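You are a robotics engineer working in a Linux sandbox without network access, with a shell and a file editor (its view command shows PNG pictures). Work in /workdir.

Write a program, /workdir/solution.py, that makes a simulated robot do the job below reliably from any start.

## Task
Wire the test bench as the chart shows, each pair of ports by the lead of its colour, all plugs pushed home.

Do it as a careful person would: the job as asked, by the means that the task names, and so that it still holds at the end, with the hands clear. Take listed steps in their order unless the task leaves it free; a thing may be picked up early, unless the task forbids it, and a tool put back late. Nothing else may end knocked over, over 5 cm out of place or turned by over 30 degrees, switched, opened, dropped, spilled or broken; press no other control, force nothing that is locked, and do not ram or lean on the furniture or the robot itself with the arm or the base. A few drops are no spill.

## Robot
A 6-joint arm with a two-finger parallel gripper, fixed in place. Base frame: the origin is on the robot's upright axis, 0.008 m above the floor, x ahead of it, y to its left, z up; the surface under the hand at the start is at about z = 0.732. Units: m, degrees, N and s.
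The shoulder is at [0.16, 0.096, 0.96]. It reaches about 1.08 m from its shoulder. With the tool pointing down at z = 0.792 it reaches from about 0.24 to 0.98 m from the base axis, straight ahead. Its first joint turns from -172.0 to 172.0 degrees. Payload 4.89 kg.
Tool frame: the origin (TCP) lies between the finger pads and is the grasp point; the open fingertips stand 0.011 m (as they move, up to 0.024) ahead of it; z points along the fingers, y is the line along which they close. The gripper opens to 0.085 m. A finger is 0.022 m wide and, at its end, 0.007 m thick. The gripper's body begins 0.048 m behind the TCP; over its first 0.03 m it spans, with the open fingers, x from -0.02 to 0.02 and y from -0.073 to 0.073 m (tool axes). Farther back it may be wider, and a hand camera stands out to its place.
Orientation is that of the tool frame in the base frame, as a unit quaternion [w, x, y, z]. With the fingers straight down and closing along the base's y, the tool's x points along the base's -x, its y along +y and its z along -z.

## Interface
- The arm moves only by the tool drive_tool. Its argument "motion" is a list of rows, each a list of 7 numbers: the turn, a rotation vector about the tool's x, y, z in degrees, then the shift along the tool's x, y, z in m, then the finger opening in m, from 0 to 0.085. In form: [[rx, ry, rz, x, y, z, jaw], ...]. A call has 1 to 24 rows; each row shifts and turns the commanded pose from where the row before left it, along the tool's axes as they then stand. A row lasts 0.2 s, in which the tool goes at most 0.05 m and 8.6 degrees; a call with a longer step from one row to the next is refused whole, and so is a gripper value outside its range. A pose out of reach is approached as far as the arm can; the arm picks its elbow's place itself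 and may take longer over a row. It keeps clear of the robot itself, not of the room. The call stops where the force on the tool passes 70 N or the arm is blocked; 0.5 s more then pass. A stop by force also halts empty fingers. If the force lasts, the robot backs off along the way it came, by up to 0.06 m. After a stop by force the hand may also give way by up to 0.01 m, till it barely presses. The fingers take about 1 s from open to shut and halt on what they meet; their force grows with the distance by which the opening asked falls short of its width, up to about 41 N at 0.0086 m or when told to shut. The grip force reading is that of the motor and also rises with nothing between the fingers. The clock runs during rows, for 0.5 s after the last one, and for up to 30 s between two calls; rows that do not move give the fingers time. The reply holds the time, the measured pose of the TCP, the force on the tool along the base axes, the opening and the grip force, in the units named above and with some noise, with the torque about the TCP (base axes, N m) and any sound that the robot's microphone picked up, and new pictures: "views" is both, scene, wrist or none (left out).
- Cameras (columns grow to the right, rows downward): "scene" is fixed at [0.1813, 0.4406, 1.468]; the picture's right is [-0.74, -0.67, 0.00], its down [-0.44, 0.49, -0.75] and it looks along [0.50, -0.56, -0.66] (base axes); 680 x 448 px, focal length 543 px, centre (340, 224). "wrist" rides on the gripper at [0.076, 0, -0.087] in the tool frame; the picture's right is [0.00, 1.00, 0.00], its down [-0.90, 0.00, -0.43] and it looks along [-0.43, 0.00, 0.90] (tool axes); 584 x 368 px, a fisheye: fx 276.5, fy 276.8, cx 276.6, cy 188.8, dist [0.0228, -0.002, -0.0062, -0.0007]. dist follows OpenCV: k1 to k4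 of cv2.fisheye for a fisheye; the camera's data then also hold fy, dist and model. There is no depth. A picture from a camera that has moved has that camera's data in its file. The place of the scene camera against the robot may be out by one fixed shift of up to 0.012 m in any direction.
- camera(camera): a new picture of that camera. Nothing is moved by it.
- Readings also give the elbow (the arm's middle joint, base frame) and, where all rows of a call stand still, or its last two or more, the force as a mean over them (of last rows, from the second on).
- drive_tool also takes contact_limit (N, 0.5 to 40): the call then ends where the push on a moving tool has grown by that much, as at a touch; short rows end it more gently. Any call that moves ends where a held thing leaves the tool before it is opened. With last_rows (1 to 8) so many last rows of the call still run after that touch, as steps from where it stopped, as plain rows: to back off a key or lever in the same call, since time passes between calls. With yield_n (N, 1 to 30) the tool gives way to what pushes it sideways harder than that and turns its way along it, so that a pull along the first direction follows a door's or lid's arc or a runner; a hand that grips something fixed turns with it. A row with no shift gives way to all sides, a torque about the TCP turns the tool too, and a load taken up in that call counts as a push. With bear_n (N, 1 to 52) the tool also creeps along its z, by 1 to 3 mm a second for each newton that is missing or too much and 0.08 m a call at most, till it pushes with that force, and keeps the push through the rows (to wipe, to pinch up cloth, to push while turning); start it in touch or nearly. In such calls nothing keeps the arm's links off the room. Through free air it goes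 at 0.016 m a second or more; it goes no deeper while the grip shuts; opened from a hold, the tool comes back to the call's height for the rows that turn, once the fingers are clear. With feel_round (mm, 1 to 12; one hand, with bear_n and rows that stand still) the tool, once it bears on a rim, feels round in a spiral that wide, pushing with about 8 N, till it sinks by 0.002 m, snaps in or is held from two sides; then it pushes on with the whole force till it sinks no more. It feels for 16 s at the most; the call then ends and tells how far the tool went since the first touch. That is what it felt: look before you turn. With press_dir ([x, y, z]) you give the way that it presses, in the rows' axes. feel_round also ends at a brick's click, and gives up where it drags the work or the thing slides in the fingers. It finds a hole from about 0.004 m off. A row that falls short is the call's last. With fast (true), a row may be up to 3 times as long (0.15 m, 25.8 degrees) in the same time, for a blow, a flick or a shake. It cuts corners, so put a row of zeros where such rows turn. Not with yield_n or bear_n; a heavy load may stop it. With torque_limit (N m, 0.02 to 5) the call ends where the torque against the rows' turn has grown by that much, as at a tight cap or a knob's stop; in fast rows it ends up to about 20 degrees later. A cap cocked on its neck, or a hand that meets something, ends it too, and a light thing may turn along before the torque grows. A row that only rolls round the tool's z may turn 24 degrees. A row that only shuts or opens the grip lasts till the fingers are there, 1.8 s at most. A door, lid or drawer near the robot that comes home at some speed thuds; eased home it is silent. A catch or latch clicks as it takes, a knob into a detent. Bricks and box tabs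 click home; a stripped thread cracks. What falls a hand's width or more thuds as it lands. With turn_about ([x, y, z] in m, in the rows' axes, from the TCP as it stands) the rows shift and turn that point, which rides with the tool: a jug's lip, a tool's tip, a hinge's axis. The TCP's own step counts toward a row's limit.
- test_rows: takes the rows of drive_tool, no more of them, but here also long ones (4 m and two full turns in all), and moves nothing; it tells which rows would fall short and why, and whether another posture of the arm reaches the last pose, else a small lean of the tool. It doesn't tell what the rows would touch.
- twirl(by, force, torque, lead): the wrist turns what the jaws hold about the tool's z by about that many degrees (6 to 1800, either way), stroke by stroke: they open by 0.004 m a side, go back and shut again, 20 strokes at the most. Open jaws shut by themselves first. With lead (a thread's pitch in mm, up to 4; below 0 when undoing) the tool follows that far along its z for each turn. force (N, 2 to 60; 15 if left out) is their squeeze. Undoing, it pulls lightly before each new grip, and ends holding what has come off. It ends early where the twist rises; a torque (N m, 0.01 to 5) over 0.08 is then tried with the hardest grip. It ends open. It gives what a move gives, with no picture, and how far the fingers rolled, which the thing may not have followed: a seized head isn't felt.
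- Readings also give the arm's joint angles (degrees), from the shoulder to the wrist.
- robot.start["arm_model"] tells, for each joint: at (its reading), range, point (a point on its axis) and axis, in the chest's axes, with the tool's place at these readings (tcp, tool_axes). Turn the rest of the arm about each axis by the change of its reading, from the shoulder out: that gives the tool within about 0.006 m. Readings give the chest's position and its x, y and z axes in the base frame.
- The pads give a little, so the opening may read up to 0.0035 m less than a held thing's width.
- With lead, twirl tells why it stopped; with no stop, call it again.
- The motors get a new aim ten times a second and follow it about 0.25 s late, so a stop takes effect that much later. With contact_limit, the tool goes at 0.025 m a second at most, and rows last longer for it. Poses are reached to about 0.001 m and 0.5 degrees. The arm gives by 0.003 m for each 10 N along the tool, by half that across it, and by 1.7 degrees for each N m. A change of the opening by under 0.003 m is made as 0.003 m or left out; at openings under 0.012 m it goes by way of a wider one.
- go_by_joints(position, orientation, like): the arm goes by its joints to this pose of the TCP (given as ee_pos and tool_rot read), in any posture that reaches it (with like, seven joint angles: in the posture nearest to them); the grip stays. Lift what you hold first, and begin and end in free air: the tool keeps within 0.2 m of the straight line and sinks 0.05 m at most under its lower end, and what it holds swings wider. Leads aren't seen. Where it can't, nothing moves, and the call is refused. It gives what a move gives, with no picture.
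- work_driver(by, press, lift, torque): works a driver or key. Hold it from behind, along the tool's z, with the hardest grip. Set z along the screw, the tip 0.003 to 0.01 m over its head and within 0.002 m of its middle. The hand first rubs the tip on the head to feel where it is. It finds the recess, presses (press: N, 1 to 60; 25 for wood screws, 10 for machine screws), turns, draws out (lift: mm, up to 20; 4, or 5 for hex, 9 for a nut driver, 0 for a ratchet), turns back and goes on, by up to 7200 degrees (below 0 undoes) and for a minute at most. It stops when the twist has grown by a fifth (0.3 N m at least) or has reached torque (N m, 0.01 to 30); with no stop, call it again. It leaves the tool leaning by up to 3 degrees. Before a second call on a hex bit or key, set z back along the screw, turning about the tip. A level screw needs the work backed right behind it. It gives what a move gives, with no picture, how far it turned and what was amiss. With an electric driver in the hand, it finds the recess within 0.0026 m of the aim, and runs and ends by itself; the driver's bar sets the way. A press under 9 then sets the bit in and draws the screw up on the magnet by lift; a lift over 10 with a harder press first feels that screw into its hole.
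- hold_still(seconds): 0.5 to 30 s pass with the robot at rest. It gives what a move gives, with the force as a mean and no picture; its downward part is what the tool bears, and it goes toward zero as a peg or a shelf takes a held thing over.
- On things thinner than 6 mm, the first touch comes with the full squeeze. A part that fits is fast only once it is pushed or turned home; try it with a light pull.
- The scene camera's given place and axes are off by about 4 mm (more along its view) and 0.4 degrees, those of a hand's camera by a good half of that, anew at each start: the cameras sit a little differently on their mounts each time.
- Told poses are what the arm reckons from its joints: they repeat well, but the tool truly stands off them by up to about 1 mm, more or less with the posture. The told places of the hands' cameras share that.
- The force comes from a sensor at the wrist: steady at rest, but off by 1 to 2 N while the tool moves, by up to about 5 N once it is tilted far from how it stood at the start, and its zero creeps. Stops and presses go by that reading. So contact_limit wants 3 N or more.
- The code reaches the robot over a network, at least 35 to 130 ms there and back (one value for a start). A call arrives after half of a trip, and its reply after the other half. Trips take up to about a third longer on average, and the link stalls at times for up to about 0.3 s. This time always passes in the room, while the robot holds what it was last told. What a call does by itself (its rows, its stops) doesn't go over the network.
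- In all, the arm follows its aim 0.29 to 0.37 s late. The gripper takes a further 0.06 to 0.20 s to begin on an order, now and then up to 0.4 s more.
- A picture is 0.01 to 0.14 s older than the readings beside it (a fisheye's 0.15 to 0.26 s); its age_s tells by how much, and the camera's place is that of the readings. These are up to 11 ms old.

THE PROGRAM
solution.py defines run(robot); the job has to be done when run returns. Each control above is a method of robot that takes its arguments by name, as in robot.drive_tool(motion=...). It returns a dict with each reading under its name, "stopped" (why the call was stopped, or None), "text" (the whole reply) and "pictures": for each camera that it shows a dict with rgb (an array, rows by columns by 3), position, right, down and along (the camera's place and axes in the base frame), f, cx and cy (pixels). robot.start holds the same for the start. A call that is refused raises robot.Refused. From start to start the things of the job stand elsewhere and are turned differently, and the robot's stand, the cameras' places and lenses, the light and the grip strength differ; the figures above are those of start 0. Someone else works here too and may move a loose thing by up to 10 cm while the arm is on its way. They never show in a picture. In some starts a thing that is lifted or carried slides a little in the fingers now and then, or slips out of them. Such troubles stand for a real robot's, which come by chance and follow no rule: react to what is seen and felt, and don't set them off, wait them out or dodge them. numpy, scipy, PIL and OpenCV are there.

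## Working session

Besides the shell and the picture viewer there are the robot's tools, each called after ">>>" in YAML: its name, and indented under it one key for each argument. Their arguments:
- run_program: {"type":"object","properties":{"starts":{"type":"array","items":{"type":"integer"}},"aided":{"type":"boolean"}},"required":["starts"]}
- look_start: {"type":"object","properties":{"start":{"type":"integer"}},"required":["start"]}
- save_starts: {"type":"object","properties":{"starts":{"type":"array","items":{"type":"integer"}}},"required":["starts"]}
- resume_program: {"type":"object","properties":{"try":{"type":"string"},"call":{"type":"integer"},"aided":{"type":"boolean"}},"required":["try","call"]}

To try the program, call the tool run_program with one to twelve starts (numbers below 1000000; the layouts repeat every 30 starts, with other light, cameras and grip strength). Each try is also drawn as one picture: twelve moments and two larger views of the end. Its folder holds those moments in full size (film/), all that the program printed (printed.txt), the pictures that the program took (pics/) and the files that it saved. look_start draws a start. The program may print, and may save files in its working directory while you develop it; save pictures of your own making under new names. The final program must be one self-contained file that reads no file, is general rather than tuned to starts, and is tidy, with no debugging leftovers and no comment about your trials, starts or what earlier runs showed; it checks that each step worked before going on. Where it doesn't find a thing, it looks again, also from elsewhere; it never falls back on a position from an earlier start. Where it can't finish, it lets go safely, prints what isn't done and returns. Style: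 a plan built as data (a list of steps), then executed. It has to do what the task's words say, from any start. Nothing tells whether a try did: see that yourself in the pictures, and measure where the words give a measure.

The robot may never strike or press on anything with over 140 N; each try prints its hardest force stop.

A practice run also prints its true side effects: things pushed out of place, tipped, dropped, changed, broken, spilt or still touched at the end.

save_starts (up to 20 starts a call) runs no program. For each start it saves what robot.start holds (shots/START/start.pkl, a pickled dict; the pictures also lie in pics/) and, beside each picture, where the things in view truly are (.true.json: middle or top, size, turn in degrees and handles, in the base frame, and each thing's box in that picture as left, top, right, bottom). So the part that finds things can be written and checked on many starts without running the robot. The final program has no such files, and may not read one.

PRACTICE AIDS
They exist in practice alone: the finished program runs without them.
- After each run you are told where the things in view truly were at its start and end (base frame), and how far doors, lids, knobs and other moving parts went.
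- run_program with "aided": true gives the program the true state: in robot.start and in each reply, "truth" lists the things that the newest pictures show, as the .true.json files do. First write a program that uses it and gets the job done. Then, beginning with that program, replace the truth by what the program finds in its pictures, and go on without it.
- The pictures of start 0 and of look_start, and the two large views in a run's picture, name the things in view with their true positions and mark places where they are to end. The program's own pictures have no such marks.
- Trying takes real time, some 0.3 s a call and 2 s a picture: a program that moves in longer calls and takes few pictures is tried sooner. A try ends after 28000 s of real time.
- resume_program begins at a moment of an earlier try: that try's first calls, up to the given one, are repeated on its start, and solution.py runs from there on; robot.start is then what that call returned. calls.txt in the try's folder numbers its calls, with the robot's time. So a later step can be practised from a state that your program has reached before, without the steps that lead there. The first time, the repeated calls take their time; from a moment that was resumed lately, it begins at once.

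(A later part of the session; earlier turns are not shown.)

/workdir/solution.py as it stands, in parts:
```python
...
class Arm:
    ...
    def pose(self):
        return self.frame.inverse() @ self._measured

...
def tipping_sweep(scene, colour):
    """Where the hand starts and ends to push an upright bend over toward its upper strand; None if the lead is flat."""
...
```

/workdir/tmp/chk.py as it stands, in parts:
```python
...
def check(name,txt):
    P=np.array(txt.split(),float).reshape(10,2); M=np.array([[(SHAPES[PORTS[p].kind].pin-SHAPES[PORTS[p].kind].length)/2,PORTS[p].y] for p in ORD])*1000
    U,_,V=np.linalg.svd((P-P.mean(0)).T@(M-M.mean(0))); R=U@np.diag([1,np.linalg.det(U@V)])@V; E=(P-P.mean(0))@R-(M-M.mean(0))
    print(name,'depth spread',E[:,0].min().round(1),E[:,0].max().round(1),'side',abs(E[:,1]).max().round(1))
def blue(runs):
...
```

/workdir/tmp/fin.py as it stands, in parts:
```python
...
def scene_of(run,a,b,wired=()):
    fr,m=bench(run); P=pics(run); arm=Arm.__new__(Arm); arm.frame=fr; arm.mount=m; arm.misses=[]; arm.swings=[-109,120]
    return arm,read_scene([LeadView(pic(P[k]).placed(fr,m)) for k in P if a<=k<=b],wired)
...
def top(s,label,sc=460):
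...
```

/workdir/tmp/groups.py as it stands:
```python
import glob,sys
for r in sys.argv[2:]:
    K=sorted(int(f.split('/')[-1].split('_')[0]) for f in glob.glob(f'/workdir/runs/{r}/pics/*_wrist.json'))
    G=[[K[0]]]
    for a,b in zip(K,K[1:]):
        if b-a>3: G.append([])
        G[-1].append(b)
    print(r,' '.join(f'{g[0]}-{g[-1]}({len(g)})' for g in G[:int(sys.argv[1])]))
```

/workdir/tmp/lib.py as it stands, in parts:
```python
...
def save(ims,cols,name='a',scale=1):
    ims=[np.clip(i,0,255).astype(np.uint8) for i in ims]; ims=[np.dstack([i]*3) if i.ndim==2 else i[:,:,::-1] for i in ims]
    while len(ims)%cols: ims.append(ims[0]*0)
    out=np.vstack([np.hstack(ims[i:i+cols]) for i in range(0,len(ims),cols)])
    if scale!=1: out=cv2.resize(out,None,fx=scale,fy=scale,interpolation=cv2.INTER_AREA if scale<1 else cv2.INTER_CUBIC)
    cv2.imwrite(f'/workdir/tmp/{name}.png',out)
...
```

>>> run_program:
  starts: [889,893,925,956,987,1018,1049,1054]

```text
start 889: the program ran to its end; ended at 2719 s after 1207 calls; force stops 0; side effects: none; picture: runs/035_start889/film.png
truly, at the start (base frame, m): red test lead middle [0.556, -0.11, 0.745]; red plug middle [0.685, -0.115, 0.748], turned -103.0 degrees; red plug middle [0.673, -0.165, 0.748], turned -103.0 degrees; yellow test lead middle [0.545, -0.228, 0.745]; yellow plug middle [0.668, -0.199, 0.748], turned -88.0 degrees; yellow plug middle [0.67, -0.251, 0.748], turned -88.0 degrees; black test lead middle [0.532, -0.315, 0.745]; black plug middle [0.662, -0.326, 0.748], turned -106.0 degrees; black plug middle [0.647, -0.376, 0.748], turned -106.0 degrees; green test lead middle [0.425, -0.31, 0.746]; green plug middle [0.553, -0.316, 0.747], turned -104.0 degrees; green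 plug middle [0.537, -0.366, 0.747], turned -105.0 degrees; white test lead middle [0.479, -0.494, 0.745]; white plug middle [0.604, -0.514, 0.747], turned -111.0 degrees; white plug middle [0.585, -0.562, 0.747], turned -111.0 degrees; blue test lead middle [0.379, -0.632, 0.745]
truly, at the end (base frame, m): red test lead middle [0.605, -0.247, 0.759]; red plug middle [0.734, -0.24, 0.777], turned -103.0 degrees; red plug middle [0.721, -0.3, 0.777], turned -102.0 degrees; yellow test lead middle [0.635, -0.107, 0.76]; yellow plug middle [0.764, -0.092, 0.777], turned -103.0 degrees; yellow plug middle [0.747, -0.169, 0.777], turned -102.0 degrees; black test lead middle [0.607, -0.244, 0.762]; black plug middle [0.742, -0.205, 0.777], turned -102.0 degrees; black plug middle [0.714, -0.335, 0.777], turned -102.0 degrees; green test lead middle [0.546, -0.579, 0.76]; green plug middle [0.677, -0.491, 0.777], turned -102.0 degrees; green plug middle [0.628, -0.714, 0.777], turned -103.0 degrees; white test lead middle [0.555, -0.487, 0.758]; white plug middle [0.684, -0.459, 0.777], turned -102.0 degrees; white plug middle [0.659, -0.57, 0.777], turned -102.0 degrees; blue test lead middle [0.568, -0.498, 0.764]

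start 893: the program ran to its end; ended at 2843 s after 1254 calls; force stops 0; side effects: none; picture: runs/035_start893/film.png
truly, at the start (base frame, m): red test lead middle [0.61, 0.275, 0.751]; red plug middle [0.739, 0.29, 0.754], turned -95.0 degrees; red plug middle [0.734, 0.238, 0.754], turned -95.0 degrees; yellow test lead middle [0.61, 0.176, 0.751]; yellow plug middle [0.737, 0.183, 0.754], turned -99.0 degrees; yellow plug middle [0.729, 0.132, 0.754], turned -99.0 degrees; black test lead middle [0.59, 0.104, 0.751]; black plug middle [0.718, 0.081, 0.754], turned -112.0 degrees; black plug middle [0.699, 0.033, 0.754], turned -112.0 degrees; green test lead middle [0.613, -0.108, 0.751]; green plug middle [0.724, -0.048, 0.753], turned -74.0 degrees; green plug middle [0.738, -0.098, 0.752], turned -74.0 degrees; white test lead middle [0.7, -0.254, 0.751]; white plug middle [0.793, -0.171, 0.753], turned -58.0 degrees; white plug middle [0.82, -0.214, 0.752], turned -64.0 degrees; blue test lead middle [0.711, -0.318, 0.752]
truly, at the end (base frame, m): red test lead middle [0.696, 0.104, 0.764]; red plug middle [0.813, 0.16, 0.782], turned -80.0 degrees; red plug middle [0.823, 0.1, 0.782], turned -80.0 degrees; yellow test lead middle [0.672, 0.245, 0.766]; yellow plug middle [0.785, 0.308, 0.782], turned -80.0 degrees; yellow plug middle [0.798, 0.23, 0.782], turned -80.0 degrees; black test lead middle [0.697, 0.107, 0.767]; black plug middle [0.807, 0.195, 0.782], turned -80.0 degrees; black plug middle [0.829, 0.064, 0.782], turned -80.0 degrees; green test lead middle [0.765, -0.224, 0.765]; green plug middle [0.854, -0.094, 0.782], turned -80.0 degrees; green plug middle [0.892, -0.32, 0.782], turned -80.0 degrees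; white test lead middle [0.741, -0.146, 0.762]; white plug middle [0.848, -0.062, 0.782], turned -80.0 degrees; white plug middle [0.867, -0.174, 0.782], turned -80.0 degrees; blue test lead middle [0.754, -0.14, 0.769]

start 925: the program ran to its end; ended at 2852 s after 1242 calls; force stops 0; side effects: none; picture: runs/035_start925/film.png
truly, at the start (base frame, m): red test lead middle [0.616, 0.15, 0.737]; red plug middle [0.744, 0.137, 0.738], turned -108.0 degrees; red plug middle [0.731, 0.09, 0.738], turned -111.0 degrees; yellow test lead middle [0.683, 0.104, 0.735]; yellow plug middle [0.797, 0.044, 0.738], turned -132.0 degrees; yellow plug middle [0.762, 0.006, 0.738], turned -127.0 degrees; black test lead middle [0.624, -0.051, 0.735]; black plug middle [0.753, -0.065, 0.738], turned -108.0 degrees; black plug middle [0.737, -0.114, 0.738], turned -108.0 degrees; green test lead middle [0.596, -0.181, 0.735]; green plug middle [0.718, -0.202, 0.737], turned -109.0 degrees; green plug middle [0.701, -0.252, 0.737], turned -109.0 degrees; white test lead middle [0.506, -0.245, 0.735]; white plug middle [0.632, -0.232, 0.737], turned -97.0 degrees; white plug middle [0.626, -0.284, 0.737], turned -97.0 degrees; blue test lead middle [0.467, -0.354, 0.735]
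truly, at the end (base frame, m): red test lead middle [0.692, -0.003, 0.749]; red plug middle [0.822, 0.011, 0.767], turned -101.0 degrees; red plug middle [0.811, -0.049, 0.767], turned -101.0 degrees; yellow test lead middle [0.719, 0.14, 0.75]; yellow plug middle [0.847, 0.16, 0.767], turned -101.0 degrees; yellow plug middle [0.832, 0.082, 0.767], turned -101.0 degrees; black test lead middle [0.695, 0.006, 0.752]; black plug middle [0.829, 0.046, 0.767], turned -101.0 degrees; black plug middle [0.804, -0.085, 0.767], turned -101.0 degrees; green test lead middle [0.645, -0.329, 0.751]; green plug middle [0.772, -0.241, 0.767], turned -101.0 degrees; green plug middle [0.73, -0.466, 0.767], turned -101.0 degrees; white test lead middle [0.648, -0.252, 0.749]; white plug middle [0.778, -0.21, 0.767], turned -101.0 degrees; white plug middle [0.757, -0.321, 0.767], turned -101.0 degrees; blue test lead middle [0.663, -0.25, 0.755]

start 956: the program ran to its end; ended at 3003 s after 1328 calls; force stops 0; side effects: none; picture: runs/035_start956/film.png
truly, at the start (base frame, m): red test lead middle [0.599, 0.069, 0.748]; red plug middle [0.728, 0.079, 0.751], turned -97.0 degrees; red plug middle [0.722, 0.028, 0.751], turned -97.0 degrees; yellow test lead middle [0.607, -0.042, 0.748]; yellow plug middle [0.734, -0.046, 0.751], turned -103.0 degrees; yellow plug middle [0.72, -0.097, 0.751], turned -106.0 degrees; black test lead middle [0.519, -0.088, 0.748]; black plug middle [0.63, -0.139, 0.751], turned -125.0 degrees; black plug middle [0.624, -0.172, 0.751], turned -124.0 degrees; green test lead middle [0.462, -0.286, 0.749]; green plug middle [0.577, -0.22, 0.75], turned -68.0 degrees; green plug middle [0.581, -0.275, 0.751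], turned -69.0 degrees; white test lead middle [0.55, -0.308, 0.748]; white plug middle [0.679, -0.295, 0.75], turned -96.0 degrees; white plug middle [0.665, -0.346, 0.749], turned -93.0 degrees; blue test lead middle [0.577, -0.406, 0.748]
truly, at the end (base frame, m): red test lead middle [0.632, -0.089, 0.762]; red plug middle [0.76, -0.073, 0.779], turned -98.0 degrees; red plug middle [0.752, -0.134, 0.779], turned -98.0 degrees; yellow test lead middle [0.652, 0.051, 0.762]; yellow plug middle [0.779, 0.076, 0.779], turned -98.0 degrees; yellow plug middle [0.768, -0.002, 0.779], turned -98.0 degrees; black test lead middle [0.633, -0.087, 0.764]; black plug middle [0.766, -0.038, 0.779], turned -98.0 degrees; black plug middle [0.746, -0.169, 0.779], turned -98.0 degrees; green test lead middle [0.596, -0.424, 0.763]; green plug middle [0.721, -0.328, 0.779], turned -98.0 degrees; green plug middle [0.687, -0.554, 0.779], turned -99.0 degrees; white test lead middle [0.598, -0.333, 0.76]; white plug middle [0.725, -0.296, 0.779], turned -99.0 degrees; white plug middle [0.709, -0.407, 0.779], turned -98.0 degrees; blue test lead middle [0.612, -0.342, 0.767]

start 987: the program ran to its end; ended at 2896 s after 1306 calls; force stops 0; side effects: none; picture: runs/035_start987/film.png
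truly, at the start (base frame, m): red test lead middle [0.646, 0.079, 0.743]; red plug middle [0.776, 0.075, 0.746], turned -103.0 degrees; red plug middle [0.764, 0.025, 0.746], turned -103.0 degrees; yellow test lead middle [0.626, -0.061, 0.744]; yellow plug middle [0.753, -0.037, 0.746], turned -87.0 degrees; yellow plug middle [0.745, -0.072, 0.746], turned -84.0 degrees; black test lead middle [0.605, -0.123, 0.743]; black plug middle [0.72, -0.175, 0.746], turned -125.0 degrees; black plug middle [0.711, -0.196, 0.746], turned -115.0 degrees; green test lead middle [0.61, -0.263, 0.743]; green plug middle [0.737, -0.261, 0.745], turned -101.0 degrees; green plug middle [0.726, -0.312, 0.744], turned -101.0 degrees; white test lead middle [0.602, -0.425, 0.742]; white plug middle [0.709, -0.404, 0.745], turned -68.0 degrees; white plug middle [0.728, -0.452, 0.744], turned -68.0 degrees; blue test lead middle [0.412, -0.478, 0.743]
truly, at the end (base frame, m): red test lead middle [0.692, -0.088, 0.757]; red plug middle [0.821, -0.088, 0.774], turned -104.0 degrees; red plug middle [0.806, -0.147, 0.774], turned -103.0 degrees; yellow test lead middle [0.725, 0.046, 0.757]; yellow plug middle [0.854, 0.06, 0.774], turned -104.0 degrees; yellow plug middle [0.835, -0.017, 0.774], turned -103.0 degrees; black test lead middle [0.693, -0.09, 0.76]; black plug middle [0.83, -0.053, 0.774], turned -104.0 degrees; black plug middle [0.798, -0.182, 0.774], turned -104.0 degrees; green test lead middle [0.624, -0.421, 0.757]; green plug middle [0.757, -0.337, 0.774], turned -103.0 degrees; green plug middle [0.703, -0.559, 0.774], turned -104.0 degrees; white test lead middle [0.648, -0.307, 0.756]; white plug middle [0.765, -0.306, 0.774], turned -104.0 degrees;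 white plug middle [0.738, -0.416, 0.774], turned -104.0 degrees; blue test lead middle [0.648, -0.341, 0.761]

start 1018: the program ran to its end; ended at 3018 s after 1328 calls; force stops 0; side effects: none; picture: runs/035_start1018/film.png
truly, at the start (base frame, m): red test lead middle [0.517, 0.278, 0.742]; red plug middle [0.617, 0.361, 0.744], turned -58.0 degrees; red plug middle [0.639, 0.318, 0.744], turned -62.0 degrees; yellow test lead middle [0.502, 0.226, 0.742]; yellow plug middle [0.619, 0.245, 0.744], turned -96.0 degrees; yellow plug middle [0.633, 0.204, 0.744], turned -90.0 degrees; black test lead middle [0.502, 0.107, 0.741]; black plug middle [0.624, 0.149, 0.744], turned -83.0 degrees; black plug middle [0.631, 0.097, 0.744], turned -83.0 degrees; green test lead middle [0.553, 0.017, 0.741]; green plug middle [0.679, 0.024, 0.743], turned -99.0 degrees; green plug middle [0.671, -0.028, 0.742], turned -99.0 degrees; white test lead middle [0.461, -0.071, 0.741]; white plug middle [0.584, -0.101, 0.743], turned -116.0 degrees; white plug middle [0.561, -0.148, 0.742], turned -116.0 degrees; blue test lead middle [0.555, -0.189, 0.741]
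truly, at the end (base frame, m): red test lead middle [0.583, 0.165, 0.755]; red plug middle [0.707, 0.204, 0.773], turned -88.0 degrees; red plug middle [0.709, 0.143, 0.772], turned -88.0 degrees; yellow test lead middle [0.579, 0.308, 0.755]; yellow plug middle [0.7, 0.355, 0.773], turned -88.0 degrees; yellow plug middle [0.702, 0.276, 0.772], turned -88.0 degrees; black test lead middle [0.585, 0.167, 0.757]; black plug middle [0.706, 0.24, 0.773], turned -88.0 degrees; black plug middle [0.71, 0.107, 0.772], turned -88.0 degrees; green test lead middle [0.606, -0.17, 0.756]; green plug middle [0.712, -0.053, 0.772], turned -88.0 degrees; green plug middle [0.718, -0.282, 0.773], turned -89.0 degrees; white test lead middle [0.593, -0.081, 0.753]; white plug middle [0.711, -0.021, 0.772], turned -88.0 degrees; white plug middle [0.714, -0.134, 0.772], turned -88.0 degrees; blue test lead middle [0.607, -0.087, 0.76]

start 1049: the program ran to its end; ended at 3019 s after 1336 calls; force stops 0; side effects: none; picture: runs/035_start1049/film.png
truly, at the start (base frame, m): red test lead middle [0.478, 0.316, 0.744]; red plug middle [0.599, 0.363, 0.747], turned -80.0 degrees; red plug middle [0.608, 0.312, 0.747], turned -80.0 degrees; yellow test lead middle [0.507, 0.222, 0.744]; yellow plug middle [0.624, 0.272, 0.747], turned -79.0 degrees; yellow plug middle [0.634, 0.221, 0.747], turned -79.0 degrees; black test lead middle [0.494, 0.091, 0.744]; black plug middle [0.591, 0.176, 0.747], turned -60.0 degrees; black plug middle [0.617, 0.131, 0.747], turned -60.0 degrees; green test lead middle [0.613, -0.015, 0.744]; green plug middle [0.69, 0.084, 0.746], turned -49.0 degrees; green plug middle [0.725, 0.045, 0.745], turned -52.0 degrees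; white test lead middle [0.572, -0.133, 0.744]; white plug middle [0.682, -0.073, 0.746], turned -71.0 degrees; white plug middle [0.696, -0.115, 0.745], turned -77.0 degrees; blue test lead middle [0.567, -0.23, 0.744]
truly, at the end (base frame, m): red test lead middle [0.594, 0.198, 0.757]; red plug middle [0.707, 0.263, 0.775], turned -76.0 degrees; red plug middle [0.721, 0.204, 0.775], turned -77.0 degrees; yellow test lead middle [0.559, 0.34, 0.759]; yellow plug middle [0.668, 0.409, 0.776], turned -77.0 degrees; yellow plug middle [0.687, 0.332, 0.775], turned -77.0 degrees; black test lead middle [0.594, 0.205, 0.76]; black plug middle [0.698, 0.298, 0.775], turned -77.0 degrees; black plug middle [0.729, 0.169, 0.775], turned -77.0 degrees; green test lead middle [0.685, -0.124, 0.759]; green plug middle [0.764, 0.013, 0.775], turned -76.0 degrees; green plug middle [0.817, -0.21, 0.775], turned -77.0 degrees; white test lead middle [0.654, -0.043, 0.756]; white plug middle [0.757, 0.044, 0.775], turned -77.0 degrees; white plug middle [0.783, -0.066, 0.775], turned -77.0 degrees; blue test lead middle [0.668, -0.041, 0.763]

start 1054: the program ran to its end; ended at 2717 s after 1233 calls; force stops 0; side effects: none; picture: runs/035_start1054/film.png
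truly, at the start (base frame, m): red test lead middle [0.559, 0.041, 0.736]; red plug middle [0.644, 0.135, 0.737], turned -53.0 degrees; red plug middle [0.689, 0.081, 0.737], turned -68.0 degrees; yellow test lead middle [0.591, 0.023, 0.735]; yellow plug middle [0.723, 0.031, 0.737], turned -98.0 degrees; yellow plug middle [0.705, -0.022, 0.737], turned -97.0 degrees; black test lead middle [0.504, -0.072, 0.734]; black plug middle [0.624, -0.024, 0.737], turned -80.0 degrees; black plug middle [0.634, -0.075, 0.737], turned -80.0 degrees; green test lead middle [0.538, -0.296, 0.734]; green plug middle [0.646, -0.23, 0.736], turned -71.0 degrees; green plug middle [0.663, -0.279, 0.735], turned -70.0 degrees; white test lead middle [0.445, -0.29, 0.737]; white plug middle [0.57, -0.344, 0.736], turned -118.0 degrees; white plug middle [0.525, -0.371, 0.737], turned -119.0 degrees; blue test lead middle [0.554, -0.39, 0.735]
truly, at the end (base frame, m): red test lead middle [0.631, -0.058, 0.747]; red plug middle [0.759, -0.051, 0.765], turned -100.0 degrees; red plug middle [0.748, -0.111, 0.765], turned -100.0 degrees; yellow test lead middle [0.655, 0.076, 0.752]; yellow plug middle [0.768, 0.021, 0.765], turned 80.0 degrees; yellow plug middle [0.783, 0.098, 0.765], turned 79.0 degrees; black test lead middle [0.632, -0.06, 0.75]; black plug middle [0.765, -0.015, 0.765], turned -100.0 degrees; black plug middle [0.741, -0.146, 0.765], turned -100.0 degrees; green test lead middle [0.582, -0.395, 0.748]; green plug middle [0.71, -0.303, 0.765], turned -100.0 degrees; green plug middle [0.669, -0.529, 0.765], turned -101.0 degrees; white test lead middle [0.588, -0.308, 0.745]; white plug middle [0.716, -0.272, 0.765], turned -101.0 degrees; white plug middle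 [0.696, -0.383, 0.765], turned -100.0 degrees; blue test lead middle [0.601, -0.314, 0.752]
```

```bash
cd /workdir/tmp; cat ../runs/035_*/printed.txt; python3 - <<'E'
from chk import *
check('889','734 -240 721 -300 764 -92 747 -169 742 -205 714 -335 677 -491 628 -714 684 -459 659 -570')
check('893','813 160 823 100 785 308 798 230 807 195 829 64 854 -94 892 -320 848 -62 867 -174')
check('925','822 11 811 -49 847 160 832 82 829 46 804 -85 772 -241 730 -466 778 -210 757 -321')
check('956','760 -73 752 -134 779 76 768 -2 766 -38 746 -169 721 -328 687 -554 725 -296 709 -407')
check('987','821 -88 806 -147 854 60 835 -17 830 -53 798 -182 757 -337 703 -559 765 -306 738 -416')
check('1018','707 204 709 143 700 355 702 276 706 240 710 107 712 -53 718 -282 711 -21 714 -134')
check('1049','707 263 721 204 668 409 687 332 698 298 729 169 764 13 817 -210 757 44 783 -66')
check('1054','759 -51 748 -111 783 98 768 21 765 -15 741 -146 710 -303 669 -529 716 -272 696 -383')
blue(['035_start%d'%n for n in (889,893,925,956,987,1018,1049,1054)])
E
```

```text
889 depth spread -0.6 0.9 side 0.4
893 depth spread -0.5 0.3 side 0.5
925 depth spread -0.7 0.6 side 0.5
956 depth spread -0.8 0.9 side 0.6
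987 depth spread -0.6 0.8 side 0.5
1018 depth spread -0.5 0.6 side 0.1
1049 depth spread -0.9 0.7 side 0.5
1054 depth spread -1.0 0.7 side 0.5
889 HUB 1 (np.float64(0.0), 0.95) | 889 PHONE B (np.float64(0.0), 0.93) | 893 HUB 1 (np.float64(0.0), 0.94) | 893 PHONE B (np.float64(0.0), 0.93) | 925 HUB 1 (np.float64(0.0), 0.96) | 925 PHONE B (np.float64(0.0), 0.89) | 956 HUB 1 (np.float64(0.0), 0.96) | 956 PHONE B (np.float64(0.0), 0.97) | 987 HUB 1 (np.float64(0.0), 0.93) | 987 PHONE B (np.float64(0.0), 0.91) | 018 HUB 1 (np.float64(0.0), 0.94) | 018 PHONE B (np.float64(0.0), 0.9) | 049 HUB 1 (np.float64(0.0), 0.96) | 049 PHONE B (np.float64(0.0), 0.89) | 054 HUB 1 (np.float64(0.0), 0.93) | 054 PHONE B (np.float64(0.0), 0.93) | 
```

View /workdir/tmp/a.png

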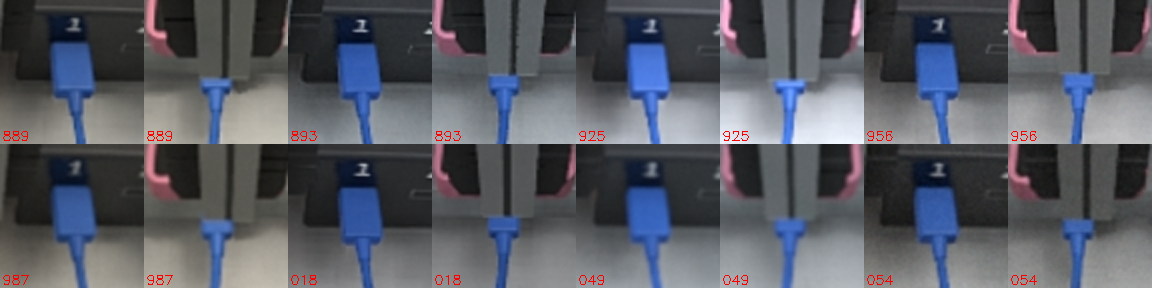

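```bash
cd /workdir; cmp solution.py tmp/final_035.py
```

```text
(no output)
```

>>> run_program:
  starts: [1088,1120,1153,1187,1216,1251,1260,1293]

```text
start 1088: the program ran to its end; ended at 2937 s after 1307 calls; force stops 0; side effects: none; picture: runs/036_start1088/film.png
truly, at the start (base frame, m): red test lead middle [0.54, 0.25, 0.749]; red plug middle [0.619, 0.334, 0.75], turned -65.0 degrees; red plug middle [0.674, 0.299, 0.75], turned -64.0 degrees; yellow test lead middle [0.556, 0.211, 0.748]; yellow plug middle [0.689, 0.199, 0.75], turned -102.0 degrees; yellow plug middle [0.665, 0.18, 0.75], turned -87.0 degrees; black test lead middle [0.581, 0.022, 0.748]; black plug middle [0.666, 0.12, 0.75], turned -53.0 degrees; black plug middle [0.698, 0.078, 0.75], turned -50.0 degrees; green test lead middle [0.499, -0.023, 0.751]; green plug middle [0.602, 0.055, 0.749], turned -65.0 degrees; green plug middle [0.626, -0.013, 0.749], turned -70.0 degrees; white test lead middle [0.534, -0.062, 0.747]; white plug middle [0.66, -0.074, 0.749], turned -110.0 degrees; white plug middle [0.642, -0.123, 0.748], turned -102.0 degrees; blue test lead middle [0.586, -0.222, 0.747]
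truly, at the end (base frame, m): red test lead middle [0.615, 0.167, 0.761]; red plug middle [0.73, 0.228, 0.778], turned -79.0 degrees; red plug middle [0.742, 0.168, 0.778], turned -79.0 degrees; yellow test lead middle [0.587, 0.309, 0.761]; yellow plug middle [0.698, 0.375, 0.778], turned -79.0 degrees; yellow plug middle [0.713, 0.298, 0.778], turned -78.0 degrees; black test lead middle [0.616, 0.171, 0.766]; black plug middle [0.749, 0.133, 0.778], turned 101.0 degrees; black plug middle [0.723, 0.263, 0.778], turned 101.0 degrees; green test lead middle [0.693, -0.159, 0.762]; green plug middle [0.778, -0.025, 0.778], turned -79.0 degrees; green plug middle [0.823, -0.249, 0.778], turned -79.0 degrees; white test lead middle [0.665, -0.07, 0.76]; white plug middle [0.772, 0.007, 0.778], turned -79.0 degrees; white plug middle [0.794, -0.104, 0.778], turned -79.0 degrees; blue test lead middle [0.68, -0.074, 0.765]

start 1120: the program ran to its end; ended at 3017 s after 1323 calls; force stops 0; side effects: none; picture: runs/036_start1120/film.png
truly, at the start (base frame, m): red test lead middle [0.521, -0.464, 0.739]; red plug middle [0.632, -0.532, 0.742], turned -133.0 degrees; red plug middle [0.596, -0.57, 0.742], turned -133.0 degrees; yellow test lead middle [0.396, -0.505, 0.741]; yellow plug middle [0.513, -0.551, 0.742], turned -118.0 degrees; yellow plug middle [0.495, -0.58, 0.742], turned -118.0 degrees; black test lead middle [0.334, -0.527, 0.739]; black plug middle [0.413, -0.63, 0.742], turned -153.0 degrees; black plug middle [0.367, -0.653, 0.742], turned -154.0 degrees; green test lead middle [0.225, -0.679, 0.739]; green plug middle [0.32, -0.759, 0.741], turned -137.0 degrees; green plug middle [0.281, -0.794, 0.741], turned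 -137.0 degrees; white test lead middle [0.118, -0.614, 0.739]; white plug middle [0.196, -0.714, 0.741], turned -154.0 degrees; white plug middle [0.149, -0.736, 0.741], turned -154.0 degrees; blue test lead middle [0.154, -0.776, 0.739]
truly, at the end (base frame, m): red test lead middle [0.433, -0.58, 0.753]; red plug middle [0.536, -0.659, 0.771], turned -143.0 degrees; red plug middle [0.487, -0.696, 0.771], turned -144.0 degrees; yellow test lead middle [0.547, -0.495, 0.754]; yellow plug middle [0.656, -0.567, 0.771], turned -144.0 degrees; yellow plug middle [0.592, -0.614, 0.771], turned -143.0 degrees; black test lead middle [0.438, -0.578, 0.756]; black plug middle [0.565, -0.638, 0.771], turned -143.0 degrees; black plug middle [0.459, -0.717, 0.771], turned -144.0 degrees; green test lead middle [0.174, -0.79, 0.754]; green plug middle [0.329, -0.811, 0.77], turned -143.0 degrees; green plug middle [0.145, -0.947, 0.771], turned -143.0 degrees; white test lead middle [0.234, -0.731, 0.752]; white plug middle [0.354, -0.791, 0.77], turned -144.0 degrees; white plug middle [0.263, -0.859, 0.771], turned -143.0 degrees; blue test lead middle [0.236, -0.751, 0.758]

start 1153: the program ran to its end; ended at 2808 s after 1292 calls; force stops 0; side effects: none; picture: runs/036_start1153/film.png
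truly, at the start (base frame, m): red test lead middle [0.62, 0.394, 0.737]; red plug middle [0.727, 0.468, 0.74], turned -67.0 degrees; red plug middle [0.747, 0.42, 0.74], turned -67.0 degrees; yellow test lead middle [0.63, 0.311, 0.737]; yellow plug middle [0.747, 0.352, 0.74], turned -78.0 degrees; yellow plug middle [0.751, 0.335, 0.74], turned -70.0 degrees; black test lead middle [0.667, 0.298, 0.74]; black plug middle [0.784, 0.274, 0.741], turned 85.0 degrees; black plug middle [0.781, 0.236, 0.74], turned 59.0 degrees; green test lead middle [0.692, 0.096, 0.736]; green plug middle [0.815, 0.125, 0.739], turned -89.0 degrees; green plug middle [0.816, 0.073, 0.738], turned -89.0 degrees; white test lead middle [0.669, -0.049, 0.736]; white plug middle [0.788, -0.005, 0.739], turned -82.0 degrees; white plug middle [0.795, -0.057, 0.738], turned -82.0 degrees; blue test lead middle [0.755, -0.127, 0.736]
truly, at the end (base frame, m): red test lead middle [0.696, 0.286, 0.751]; red plug middle [0.81, 0.348, 0.768], turned -79.0 degrees; red plug middle [0.822, 0.288, 0.768], turned -79.0 degrees; yellow test lead middle [0.667, 0.429, 0.751]; yellow plug middle [0.778, 0.496, 0.768], turned -79.0 degrees; yellow plug middle [0.793, 0.418, 0.768], turned -79.0 degrees; black test lead middle [0.695, 0.296, 0.756]; black plug middle [0.829, 0.253, 0.768], turned 101.0 degrees; black plug middle [0.803, 0.383, 0.768], turned 101.0 degrees; green test lead middle [0.772, -0.037, 0.752]; green plug middle [0.857, 0.095, 0.768], turned -79.0 degrees; green plug middle [0.901, -0.129, 0.768], turned -79.0 degrees; white test lead middle [0.746, 0.041, 0.749]; white plug middle [0.851, 0.127, 0.768], turned -79.0 degrees; white plug middle [0.873, 0.016, 0.768],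 turned -79.0 degrees; blue test lead middle [0.759, 0.048, 0.756]

start 1187: the program ran to its end; ended at 3296 s after 1424 calls; force stops 0; side effects: none; picture: runs/036_start1187/film.png
truly, at the start (base frame, m): red test lead middle [0.555, 0.212, 0.734]; red plug middle [0.684, 0.226, 0.737], turned -96.0 degrees; red plug middle [0.679, 0.174, 0.737], turned -96.0 degrees; yellow test lead middle [0.574, 0.101, 0.734]; yellow plug middle [0.696, 0.136, 0.737], turned -86.0 degrees; yellow plug middle [0.7, 0.084, 0.737], turned -86.0 degrees; black test lead middle [0.544, -0.037, 0.734]; black plug middle [0.657, 0.026, 0.737], turned -73.0 degrees; black plug middle [0.673, -0.024, 0.737], turned -73.0 degrees; green test lead middle [0.545, -0.132, 0.734]; green plug middle [0.669, -0.108, 0.736], turned -91.0 degrees; green plug middle [0.667, -0.16, 0.735], turned -91.0 degrees; white test lead middle [0.639, -0.267, 0.735]; white plug middle [0.74, -0.193, 0.736], turned -68.0 degrees; white plug middle [0.761, -0.24, 0.735], turned -66.0 degrees; blue test lead middle [0.591, -0.276, 0.735]
truly, at the end (base frame, m): red test lead middle [0.618, 0.064, 0.748]; red plug middle [0.738, 0.112, 0.765], turned -84.0 degrees; red plug middle [0.745, 0.052, 0.765], turned -84.0 degrees; yellow test lead middle [0.601, 0.206, 0.748]; yellow plug middle [0.718, 0.262, 0.765], turned -84.0 degrees; yellow plug middle [0.727, 0.183, 0.765], turned -84.0 degrees; black test lead middle [0.619, 0.066, 0.75]; black plug middle [0.734, 0.148, 0.765], turned -83.0 degrees; black plug middle [0.749, 0.016, 0.765], turned -84.0 degrees; green test lead middle [0.669, -0.27, 0.749]; green plug middle [0.764, -0.143, 0.765], turned -83.0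 degrees; green plug middle [0.79, -0.371, 0.765], turned -84.0 degrees; white test lead middle [0.648, -0.178, 0.747]; white plug middle [0.761, -0.111, 0.765], turned -84.0 degrees; white plug middle [0.773, -0.224, 0.765], turned -84.0 degrees; blue test lead middle [0.663, -0.185, 0.753]
A step didn't work: plug_in blue
A step didn't work: plug_in blue

start 1216: the program ran to its end; ended at 2978 s after 1323 calls; force stops 0; side effects: none; picture: runs/036_start1216/film.png
truly, at the start (base frame, m): red test lead middle [0.516, 0.414, 0.744]; red plug middle [0.638, 0.369, 0.747], turned -122.0 degrees; red plug middle [0.611, 0.325, 0.747], turned -122.0 degrees; yellow test lead middle [0.491, 0.246, 0.744]; yellow plug middle [0.617, 0.256, 0.747], turned -95.0 degrees; yellow plug middle [0.61, 0.205, 0.747], turned -97.0 degrees; black test lead middle [0.496, 0.16, 0.744]; black plug middle [0.626, 0.136, 0.747], turned -113.0 degrees; black plug middle [0.603, 0.089, 0.747], turned -113.0 degrees; green test lead middle [0.561, 0.101, 0.744]; green plug middle [0.685, 0.082, 0.746], turned -110.0 degrees; green plug middle [0.668, 0.033, 0.745], turned -110.0 degrees; white test lead middle [0.566, -0.071, 0.744]; white plug middle [0.69, -0.099, 0.746], turned -115.0 degrees; white plug middle [0.668, -0.146, 0.745], turned -115.0 degrees; blue test lead middle [0.5, -0.322, 0.744]
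truly, at the end (base frame, m): red test lead middle [0.588, 0.166, 0.757]; red plug middle [0.71, 0.212, 0.775], turned -87.0 degrees; red plug middle [0.714, 0.151, 0.775], turned -87.0 degrees; yellow test lead middle [0.58, 0.312, 0.758]; yellow plug middle [0.7, 0.362, 0.775], turned -87.0 degrees; yellow plug middle [0.704, 0.283, 0.775], turned -87.0 degrees; black test lead middle [0.589, 0.174, 0.759]; black plug middle [0.709, 0.248, 0.775], turned -87.0 degrees; black plug middle [0.715, 0.115, 0.775], turned -87.0 degrees; green test lead middle [0.618, -0.165, 0.759]; green plug middle [0.721, -0.045, 0.775], turned -87.0 degrees; green plug middle [0.732, -0.274, 0.775], turned -87.0 degrees; white test lead middle [0.603, -0.069, 0.754]; white plug middle [0.719, -0.013, 0.775], turned -88.0 degrees; white plug middle [0.725, -0.126, 0.775], turned -87.0 degrees; blue test lead middle [0.617, -0.08, 0.761]
A step didn't work: press_home green

start 1251: the program ran to its end; ended at 2862 s after 1272 calls; force stops 0; side effects: none; picture: runs/036_start1251/film.png
truly, at the start (base frame, m): red test lead middle [0.651, 0.148, 0.741]; red plug middle [0.773, 0.104, 0.744], turned -121.0 degrees; red plug middle [0.746, 0.06, 0.744], turned -121.0 degrees; yellow test lead middle [0.665, -0.129, 0.741]; yellow plug middle [0.792, -0.125, 0.744], turned -100.0 degrees; yellow plug middle [0.783, -0.176, 0.744], turned -100.0 degrees; black test lead middle [0.584, -0.158, 0.742]; black plug middle [0.709, -0.123, 0.744], turned -86.0 degrees; black plug middle [0.713, -0.175, 0.744], turned -86.0 degrees; green test lead middle [0.557, -0.237, 0.741]; green plug middle [0.68, -0.209, 0.743], turned -89.0 degrees; green plug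 middle [0.681, -0.261, 0.742], turned -89.0 degrees; white test lead middle [0.603, -0.415, 0.741]; white plug middle [0.727, -0.391, 0.743], turned -91.0 degrees; white plug middle [0.725, -0.443, 0.742], turned -91.0 degrees; blue test lead middle [0.514, -0.557, 0.741]
truly, at the end (base frame, m): red test lead middle [0.701, -0.081, 0.755]; red plug middle [0.829, -0.066, 0.772], turned -98.0 degrees; red plug middle [0.821, -0.126, 0.772], turned -97.0 degrees; yellow test lead middle [0.719, 0.056, 0.755]; yellow plug middle [0.845, 0.084, 0.772], turned -97.0 degrees; yellow plug middle [0.835, 0.006, 0.772], turned -97.0 degrees; black test lead middle [0.702, -0.083, 0.761]; black plug middle [0.817, -0.162, 0.772], turned 83.0 degrees; black plug middle [0.834, -0.03, 0.772], turned 83.0 degrees; green test lead middle [0.671, -0.42, 0.756]; green plug middle [0.794, -0.321, 0.772], turned -97.0 degrees; green plug middle [0.764, -0.547, 0.772], turned -98.0 degrees; white test lead middle [0.672, -0.33, 0.753]; white plug middle [0.798, -0.289, 0.772], turned -97.0 degrees; white plug middle [0.783, -0.401, 0.772], turned -97.0 degrees; blue test lead middle [0.685, -0.337, 0.759]

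start 1260: the program ran to its end; ended at 3291 s after 1486 calls; force stops 0; side effects: none; picture: runs/036_start1260/film.png
truly, at the start (base frame, m): red test lead middle [0.587, 0.216, 0.749]; red plug middle [0.714, 0.256, 0.752], turned -83.0 degrees; red plug middle [0.713, 0.204, 0.752], turned -85.0 degrees; yellow test lead middle [0.551, 0.143, 0.749]; yellow plug middle [0.67, 0.138, 0.752], turned -107.0 degrees; yellow plug middle [0.672, 0.09, 0.752], turned -107.0 degrees; black test lead middle [0.556, -0.072, 0.752]; black plug middle [0.652, 0.017, 0.752], turned -59.0 degrees; black plug middle [0.68, -0.036, 0.752], turned -68.0 degrees; green test lead middle [0.58, -0.101, 0.75]; green plug middle [0.706, -0.111, 0.751], turned -110.0 degrees; green plug middle [0.691, -0.162, 0.75], turned -104.0 degrees; white test lead middle [0.614, -0.191, 0.749]; white plug middle [0.739, -0.21, 0.751], turned -111.0 degrees; white plug middle [0.72, -0.258, 0.75], turned -111.0 degrees; blue test lead middle [0.568, -0.393, 0.749]
truly, at the end (base frame, m): red test lead middle [0.644, 0.061, 0.762]; red plug middle [0.768, 0.095, 0.78], turned -89.0 degrees; red plug middle [0.769, 0.034, 0.78], turned -88.0 degrees; yellow test lead middle [0.64, 0.199, 0.763]; yellow plug middle [0.761, 0.246, 0.78], turned -88.0 degrees; yellow plug middle [0.763, 0.167, 0.78], turned -88.0 degrees; black test lead middle [0.645, 0.062, 0.765]; black plug middle [0.767, 0.131, 0.78], turned -88.0 degrees; black plug middle [0.77, -0.002, 0.78], turned -89.0 degrees; green test lead middle [0.666, -0.279, 0.766]; green plug middle [0.772, -0.162, 0.78], turned -88.0 degrees; green plug middle [0.777, -0.391, 0.78], turned -89.0 degrees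; white test lead middle [0.652, -0.186, 0.761]; white plug middle [0.771, -0.13, 0.78], turned -90.0 degrees; white plug middle [0.774, -0.243, 0.78], turned -89.0 degrees; blue test lead middle [0.667, -0.193, 0.767]
A step didn't work: plug_in green
A step didn't work: plug_in green
A step didn't work: lay_out green

start 1293: the program ran to its end; ended at 3003 s after 1308 calls; force stops 0; side effects: none; picture: runs/036_start1293/film.png
truly, at the start (base frame, m): red test lead middle [0.607, 0.269, 0.735]; red plug middle [0.735, 0.291, 0.738], turned -92.0 degrees; red plug middle [0.734, 0.239, 0.738], turned -92.0 degrees; yellow test lead middle [0.613, 0.115, 0.735]; yellow plug middle [0.72, 0.183, 0.738], turned -69.0 degrees; yellow plug middle [0.738, 0.135, 0.738], turned -69.0 degrees; black test lead middle [0.599, 0.002, 0.735]; black plug middle [0.709, 0.072, 0.738], turned -69.0 degrees; black plug middle [0.727, 0.023, 0.738], turned -69.0 degrees; green test lead middle [0.619, -0.152, 0.736]; green plug middle [0.707, -0.059, 0.737], turned -53.0 degrees; green plug middle [0.728, -0.099, 0.737], turned -53.0 degrees; white test lead middle [0.586, -0.204, 0.737]; white plug middle [0.712, -0.165, 0.737], turned -80.0 degrees; white plug middle [0.696, -0.186, 0.737], turned -63.0 degrees; blue test lead middle [0.656, -0.258, 0.736]
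truly, at the end (base frame, m): red test lead middle [0.669, 0.128, 0.749]; red plug middle [0.791, 0.173, 0.767], turned -85.0 degrees; red plug middle [0.795, 0.112, 0.767], turned -85.0 degrees; yellow test lead middle [0.657, 0.273, 0.749]; yellow plug middle [0.776, 0.323, 0.767], turned -86.0 degrees; yellow plug middle [0.782, 0.244, 0.767], turned -85.0 degrees; black test lead middle [0.67, 0.131, 0.751]; black plug middle [0.788, 0.209, 0.767], turned -85.0 degrees; black plug middle [0.798, 0.076, 0.767], turned -85.0 degrees; green test lead middle [0.708, -0.203, 0.75]; green plug middle [0.808, -0.083, 0.766], turned -85.0 degrees; green plug middle [0.826, -0.312, 0.767], turned -86.0 degrees; white test lead middle [0.69, -0.117, 0.747]; white plug middle [0.805, -0.052, 0.766], turned -85.0 degrees; white plug middle [0.814, -0.164, 0.766], turned -86.0 degrees; blue test lead middle [0.705, -0.12, 0.754]
```

```bash
cd /workdir/tmp; python3 - <<'E'
from chk import *
check('1088','730 228 742 168 698 375 713 298 723 263 749 133 778 -25 823 -249 772 7 794 -104')
check('1120','536 -659 487 -696 656 -567 592 -614 565 -638 459 -717 329 -811 145 -947 354 -791 263 -859')
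check('1153','810 348 822 288 778 496 793 418 803 383 829 253 857 95 901 -129 851 127 873 16')
check('1187','738 112 745 52 718 262 727 183 734 148 749 16 764 -143 790 -371 761 -111 773 -224')
check('1216','710 212 714 151 700 362 704 283 709 248 715 115 721 -45 732 -274 719 -13 725 -126')
check('1251','829 -66 821 -126 845 84 835 6 834 -30 817 -162 794 -321 764 -547 798 -289 783 -401')
check('1260','768 95 769 34 761 246 763 167 767 131 770 -2 772 -162 777 -391 771 -130 774 -243')
check('1293','791 173 795 112 776 323 782 244 788 209 798 76 808 -83 826 -312 805 -52 814 -164')
blue(['036_start%d'%n for n in (1088,1120,1153,1187,1216,1251,1260,1293)])
E
python3 groups.py 22 036_start1187 036_start1260; ls ../runs/036_start1260/film; python3 -c "
import cv2; im=cv2.imread('/workdir/runs/036_start1260/film.png'); print(im.shape); s=1200/im.shape[1]; cv2.imwrite('/workdir/tmp/b.png',cv2.resize(im,None,fx=s,fy=s,interpolation=cv2.INTER_AREA))"
```

```text
1088 depth spread -0.4 0.4 side 0.4
1120 depth spread -0.8 0.7 side 0.6
1153 depth spread -0.5 0.7 side 0.4
1187 depth spread -0.6 0.6 side 0.5
1216 depth spread -0.5 0.9 side 0.5
1251 depth spread -0.8 0.8 side 0.5
1260 depth spread -0.5 0.5 side 0.1
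1293 depth spread -0.8 0.7 side 0.6
088 HUB 1 (np.float64(0.0), 0.84) | 088 PHONE B (np.float64(0.0), 0.9) | 120 HUB 1 (np.float64(0.0), 0.95) | 120 PHONE B (np.float64(0.0), 0.94) | 153 HUB 1 (np.float64(0.0), 0.95) | 153 PHONE B (np.float64(0.0), 0.87) | 187 HUB 1 (np.float64(0.0), 0.95) | 187 PHONE B (np.float64(0.0), 0.98) | 216 HUB 1 (np.float64(0.0), 0.94) | 216 PHONE B (np.float64(0.0), 0.92) | 251 HUB 1 (np.float64(0.0), 0.96) | 251 PHONE B (np.float64(0.0), 0.99) | 260 HUB 1 (np.float64(0.0), 0.96) | 260 PHONE B (np.float64(0.0), 0.84) | 293 HUB 1 (np.float64(0.0), 0.94) | 293 PHONE B (np.float64(0.0), 0.93) | 036_start1187 0-27(19) 36-68(25) 92-121(25) 143-170(25) 196-222(25) 244-270(25) 289-314(25) 338-370(31) 390-398(9) 430-439(9) 467-474(7) 495-502(8) 535-542(8) 573-578(6) 598-682(82) 702-729(27) 762-769(8) 799-804(5) 826-851(25) 870-878(8) 914-921(8) 963-969(7)
036_start1260 0-27(19) 35-69(25) 93-122(25) 143-170(25) 195-221(25) 241-267(25) 288-313(25) 334-384(49) 407-415(9) 448-456(9) 489-495(7) 518-550(31) 555-629(73) 639-663(25) 686-713(27) 745-753(8) 781-785(5) 809-816(8) 850-857(8) 886-890(5) 910-935(25) 957-964(8)
00_0s.png
01_89s.png
02_160s.png
03_323s.png
04_517s.png
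05_886s.png
06_1101s.png
07_1507s.png
08_1858s.png
09_2533s.png
10_2960s.png
11_3291s.png
(1000, 1280, 3)
```

View /workdir/tmp/b.png

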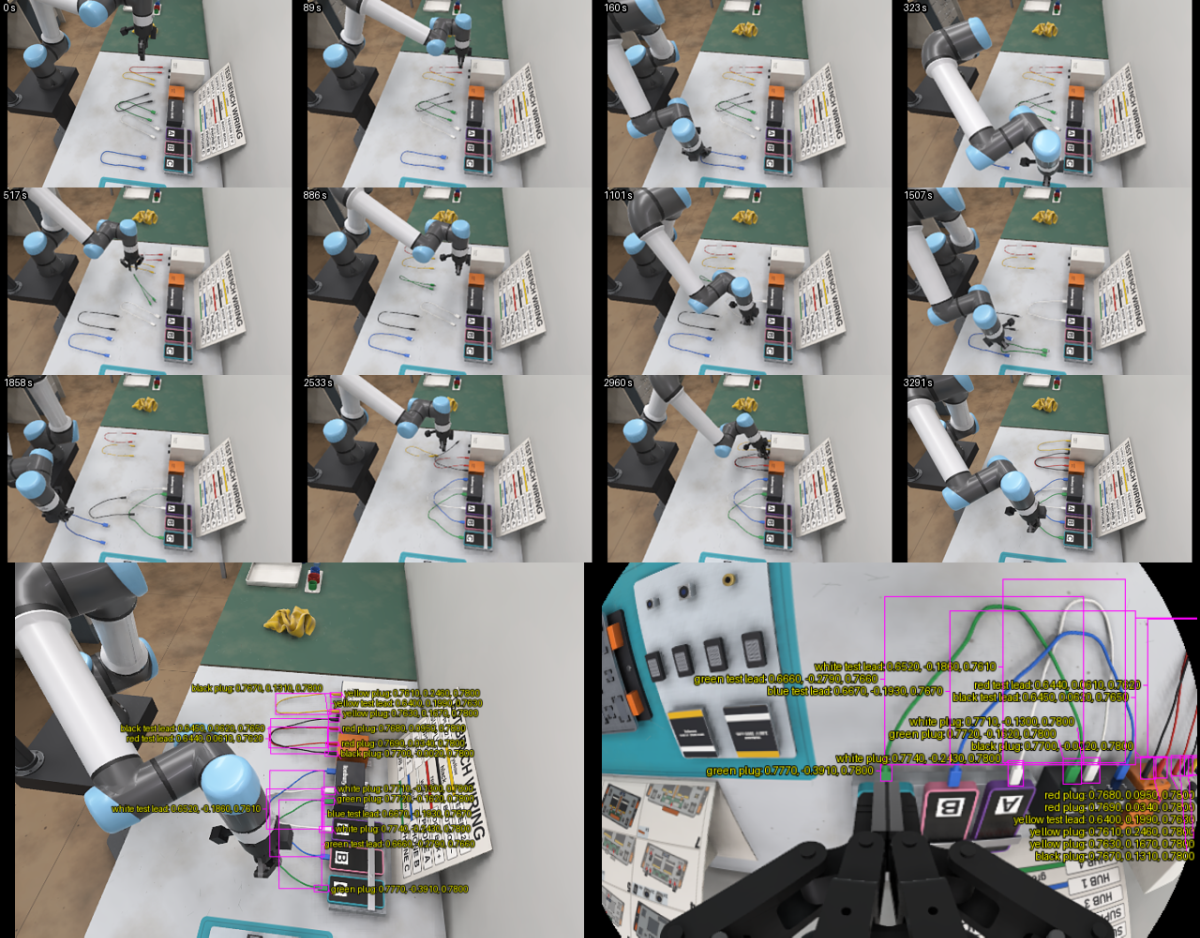

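```bash
cd /workdir/tmp; python3 - <<'E'
from fin import *
ims=[]
for r,W,c,spans in (('036_start1187',['HUB 3','PHONE A','HUB 4','PHONE C'],'blue',((607,630),(657,681),(702,726))),('036_start1260',['HUB 3','PHONE A'],'green',((526,550),(555,579),(639,662)))):
  for a,b in spans:
    arm,s=scene_of(r,a,b,W); ims.append(top(s,f'{r[-4:]}:{a}'))
    print(r[-4:],a,[(p.kind,p.on_edge,(p.pose.p*1000).round().tolist(),round(p.score,2)) for p in s.plugs if p.colour==c],bool(tipping_sweep(s,c)))
save(ims,3)
E
cmp /workdir/solution.py /workdir/tmp/final_035.py && echo same
```

```text
1187 607 [('USB-A', False, [-76.0, -174.0, 4.0], 0.87), ('USB-C', False, [-78.0, -142.0, 4.0], 0.84)] False
1187 657 [('USB-A', False, [-76.0, -174.0, 5.0], 0.87), ('USB-C', False, [-78.0, -143.0, 4.0], 0.84)] False
1187 702 [('USB-A', False, [-70.0, -109.0, 4.0], 0.96), ('USB-C', False, [-71.0, -189.0, 4.0], 0.95)] False
1260 526 [('USB-A', True, [-72.0, -514.0, 9.0], 0.92), ('USB-C', True, [-79.0, -537.0, 6.0], 0.91)] True
1260 555 [('USB-C', False, [-78.0, -544.0, 3.0], 0.86), ('USB-A', False, [-79.0, -521.0, 11.0], 0.81)] False
1260 639 [('USB-C', False, [-78.0, -544.0, 3.0], 0.85)] False
same
```

View /workdir/tmp/a.png

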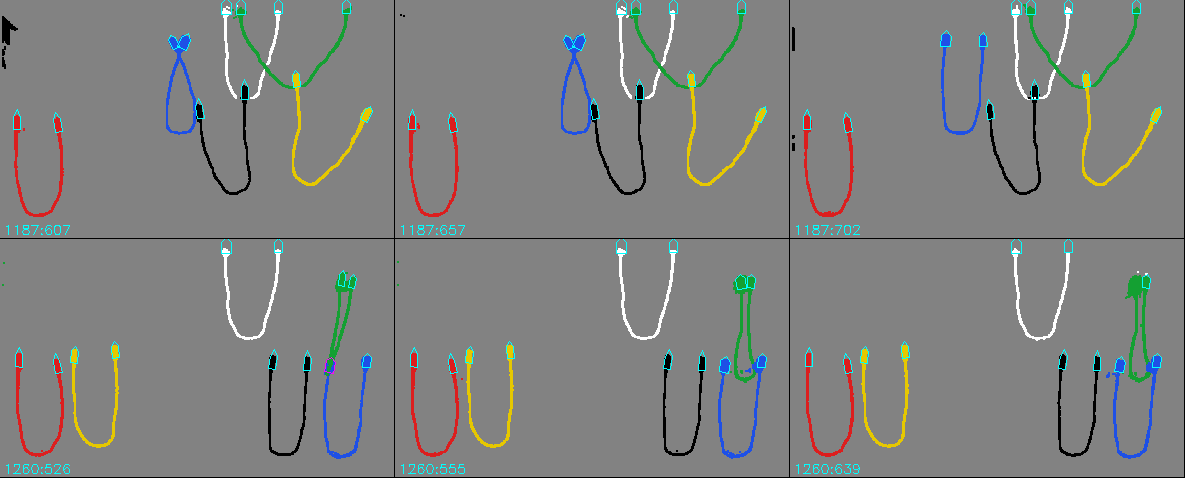

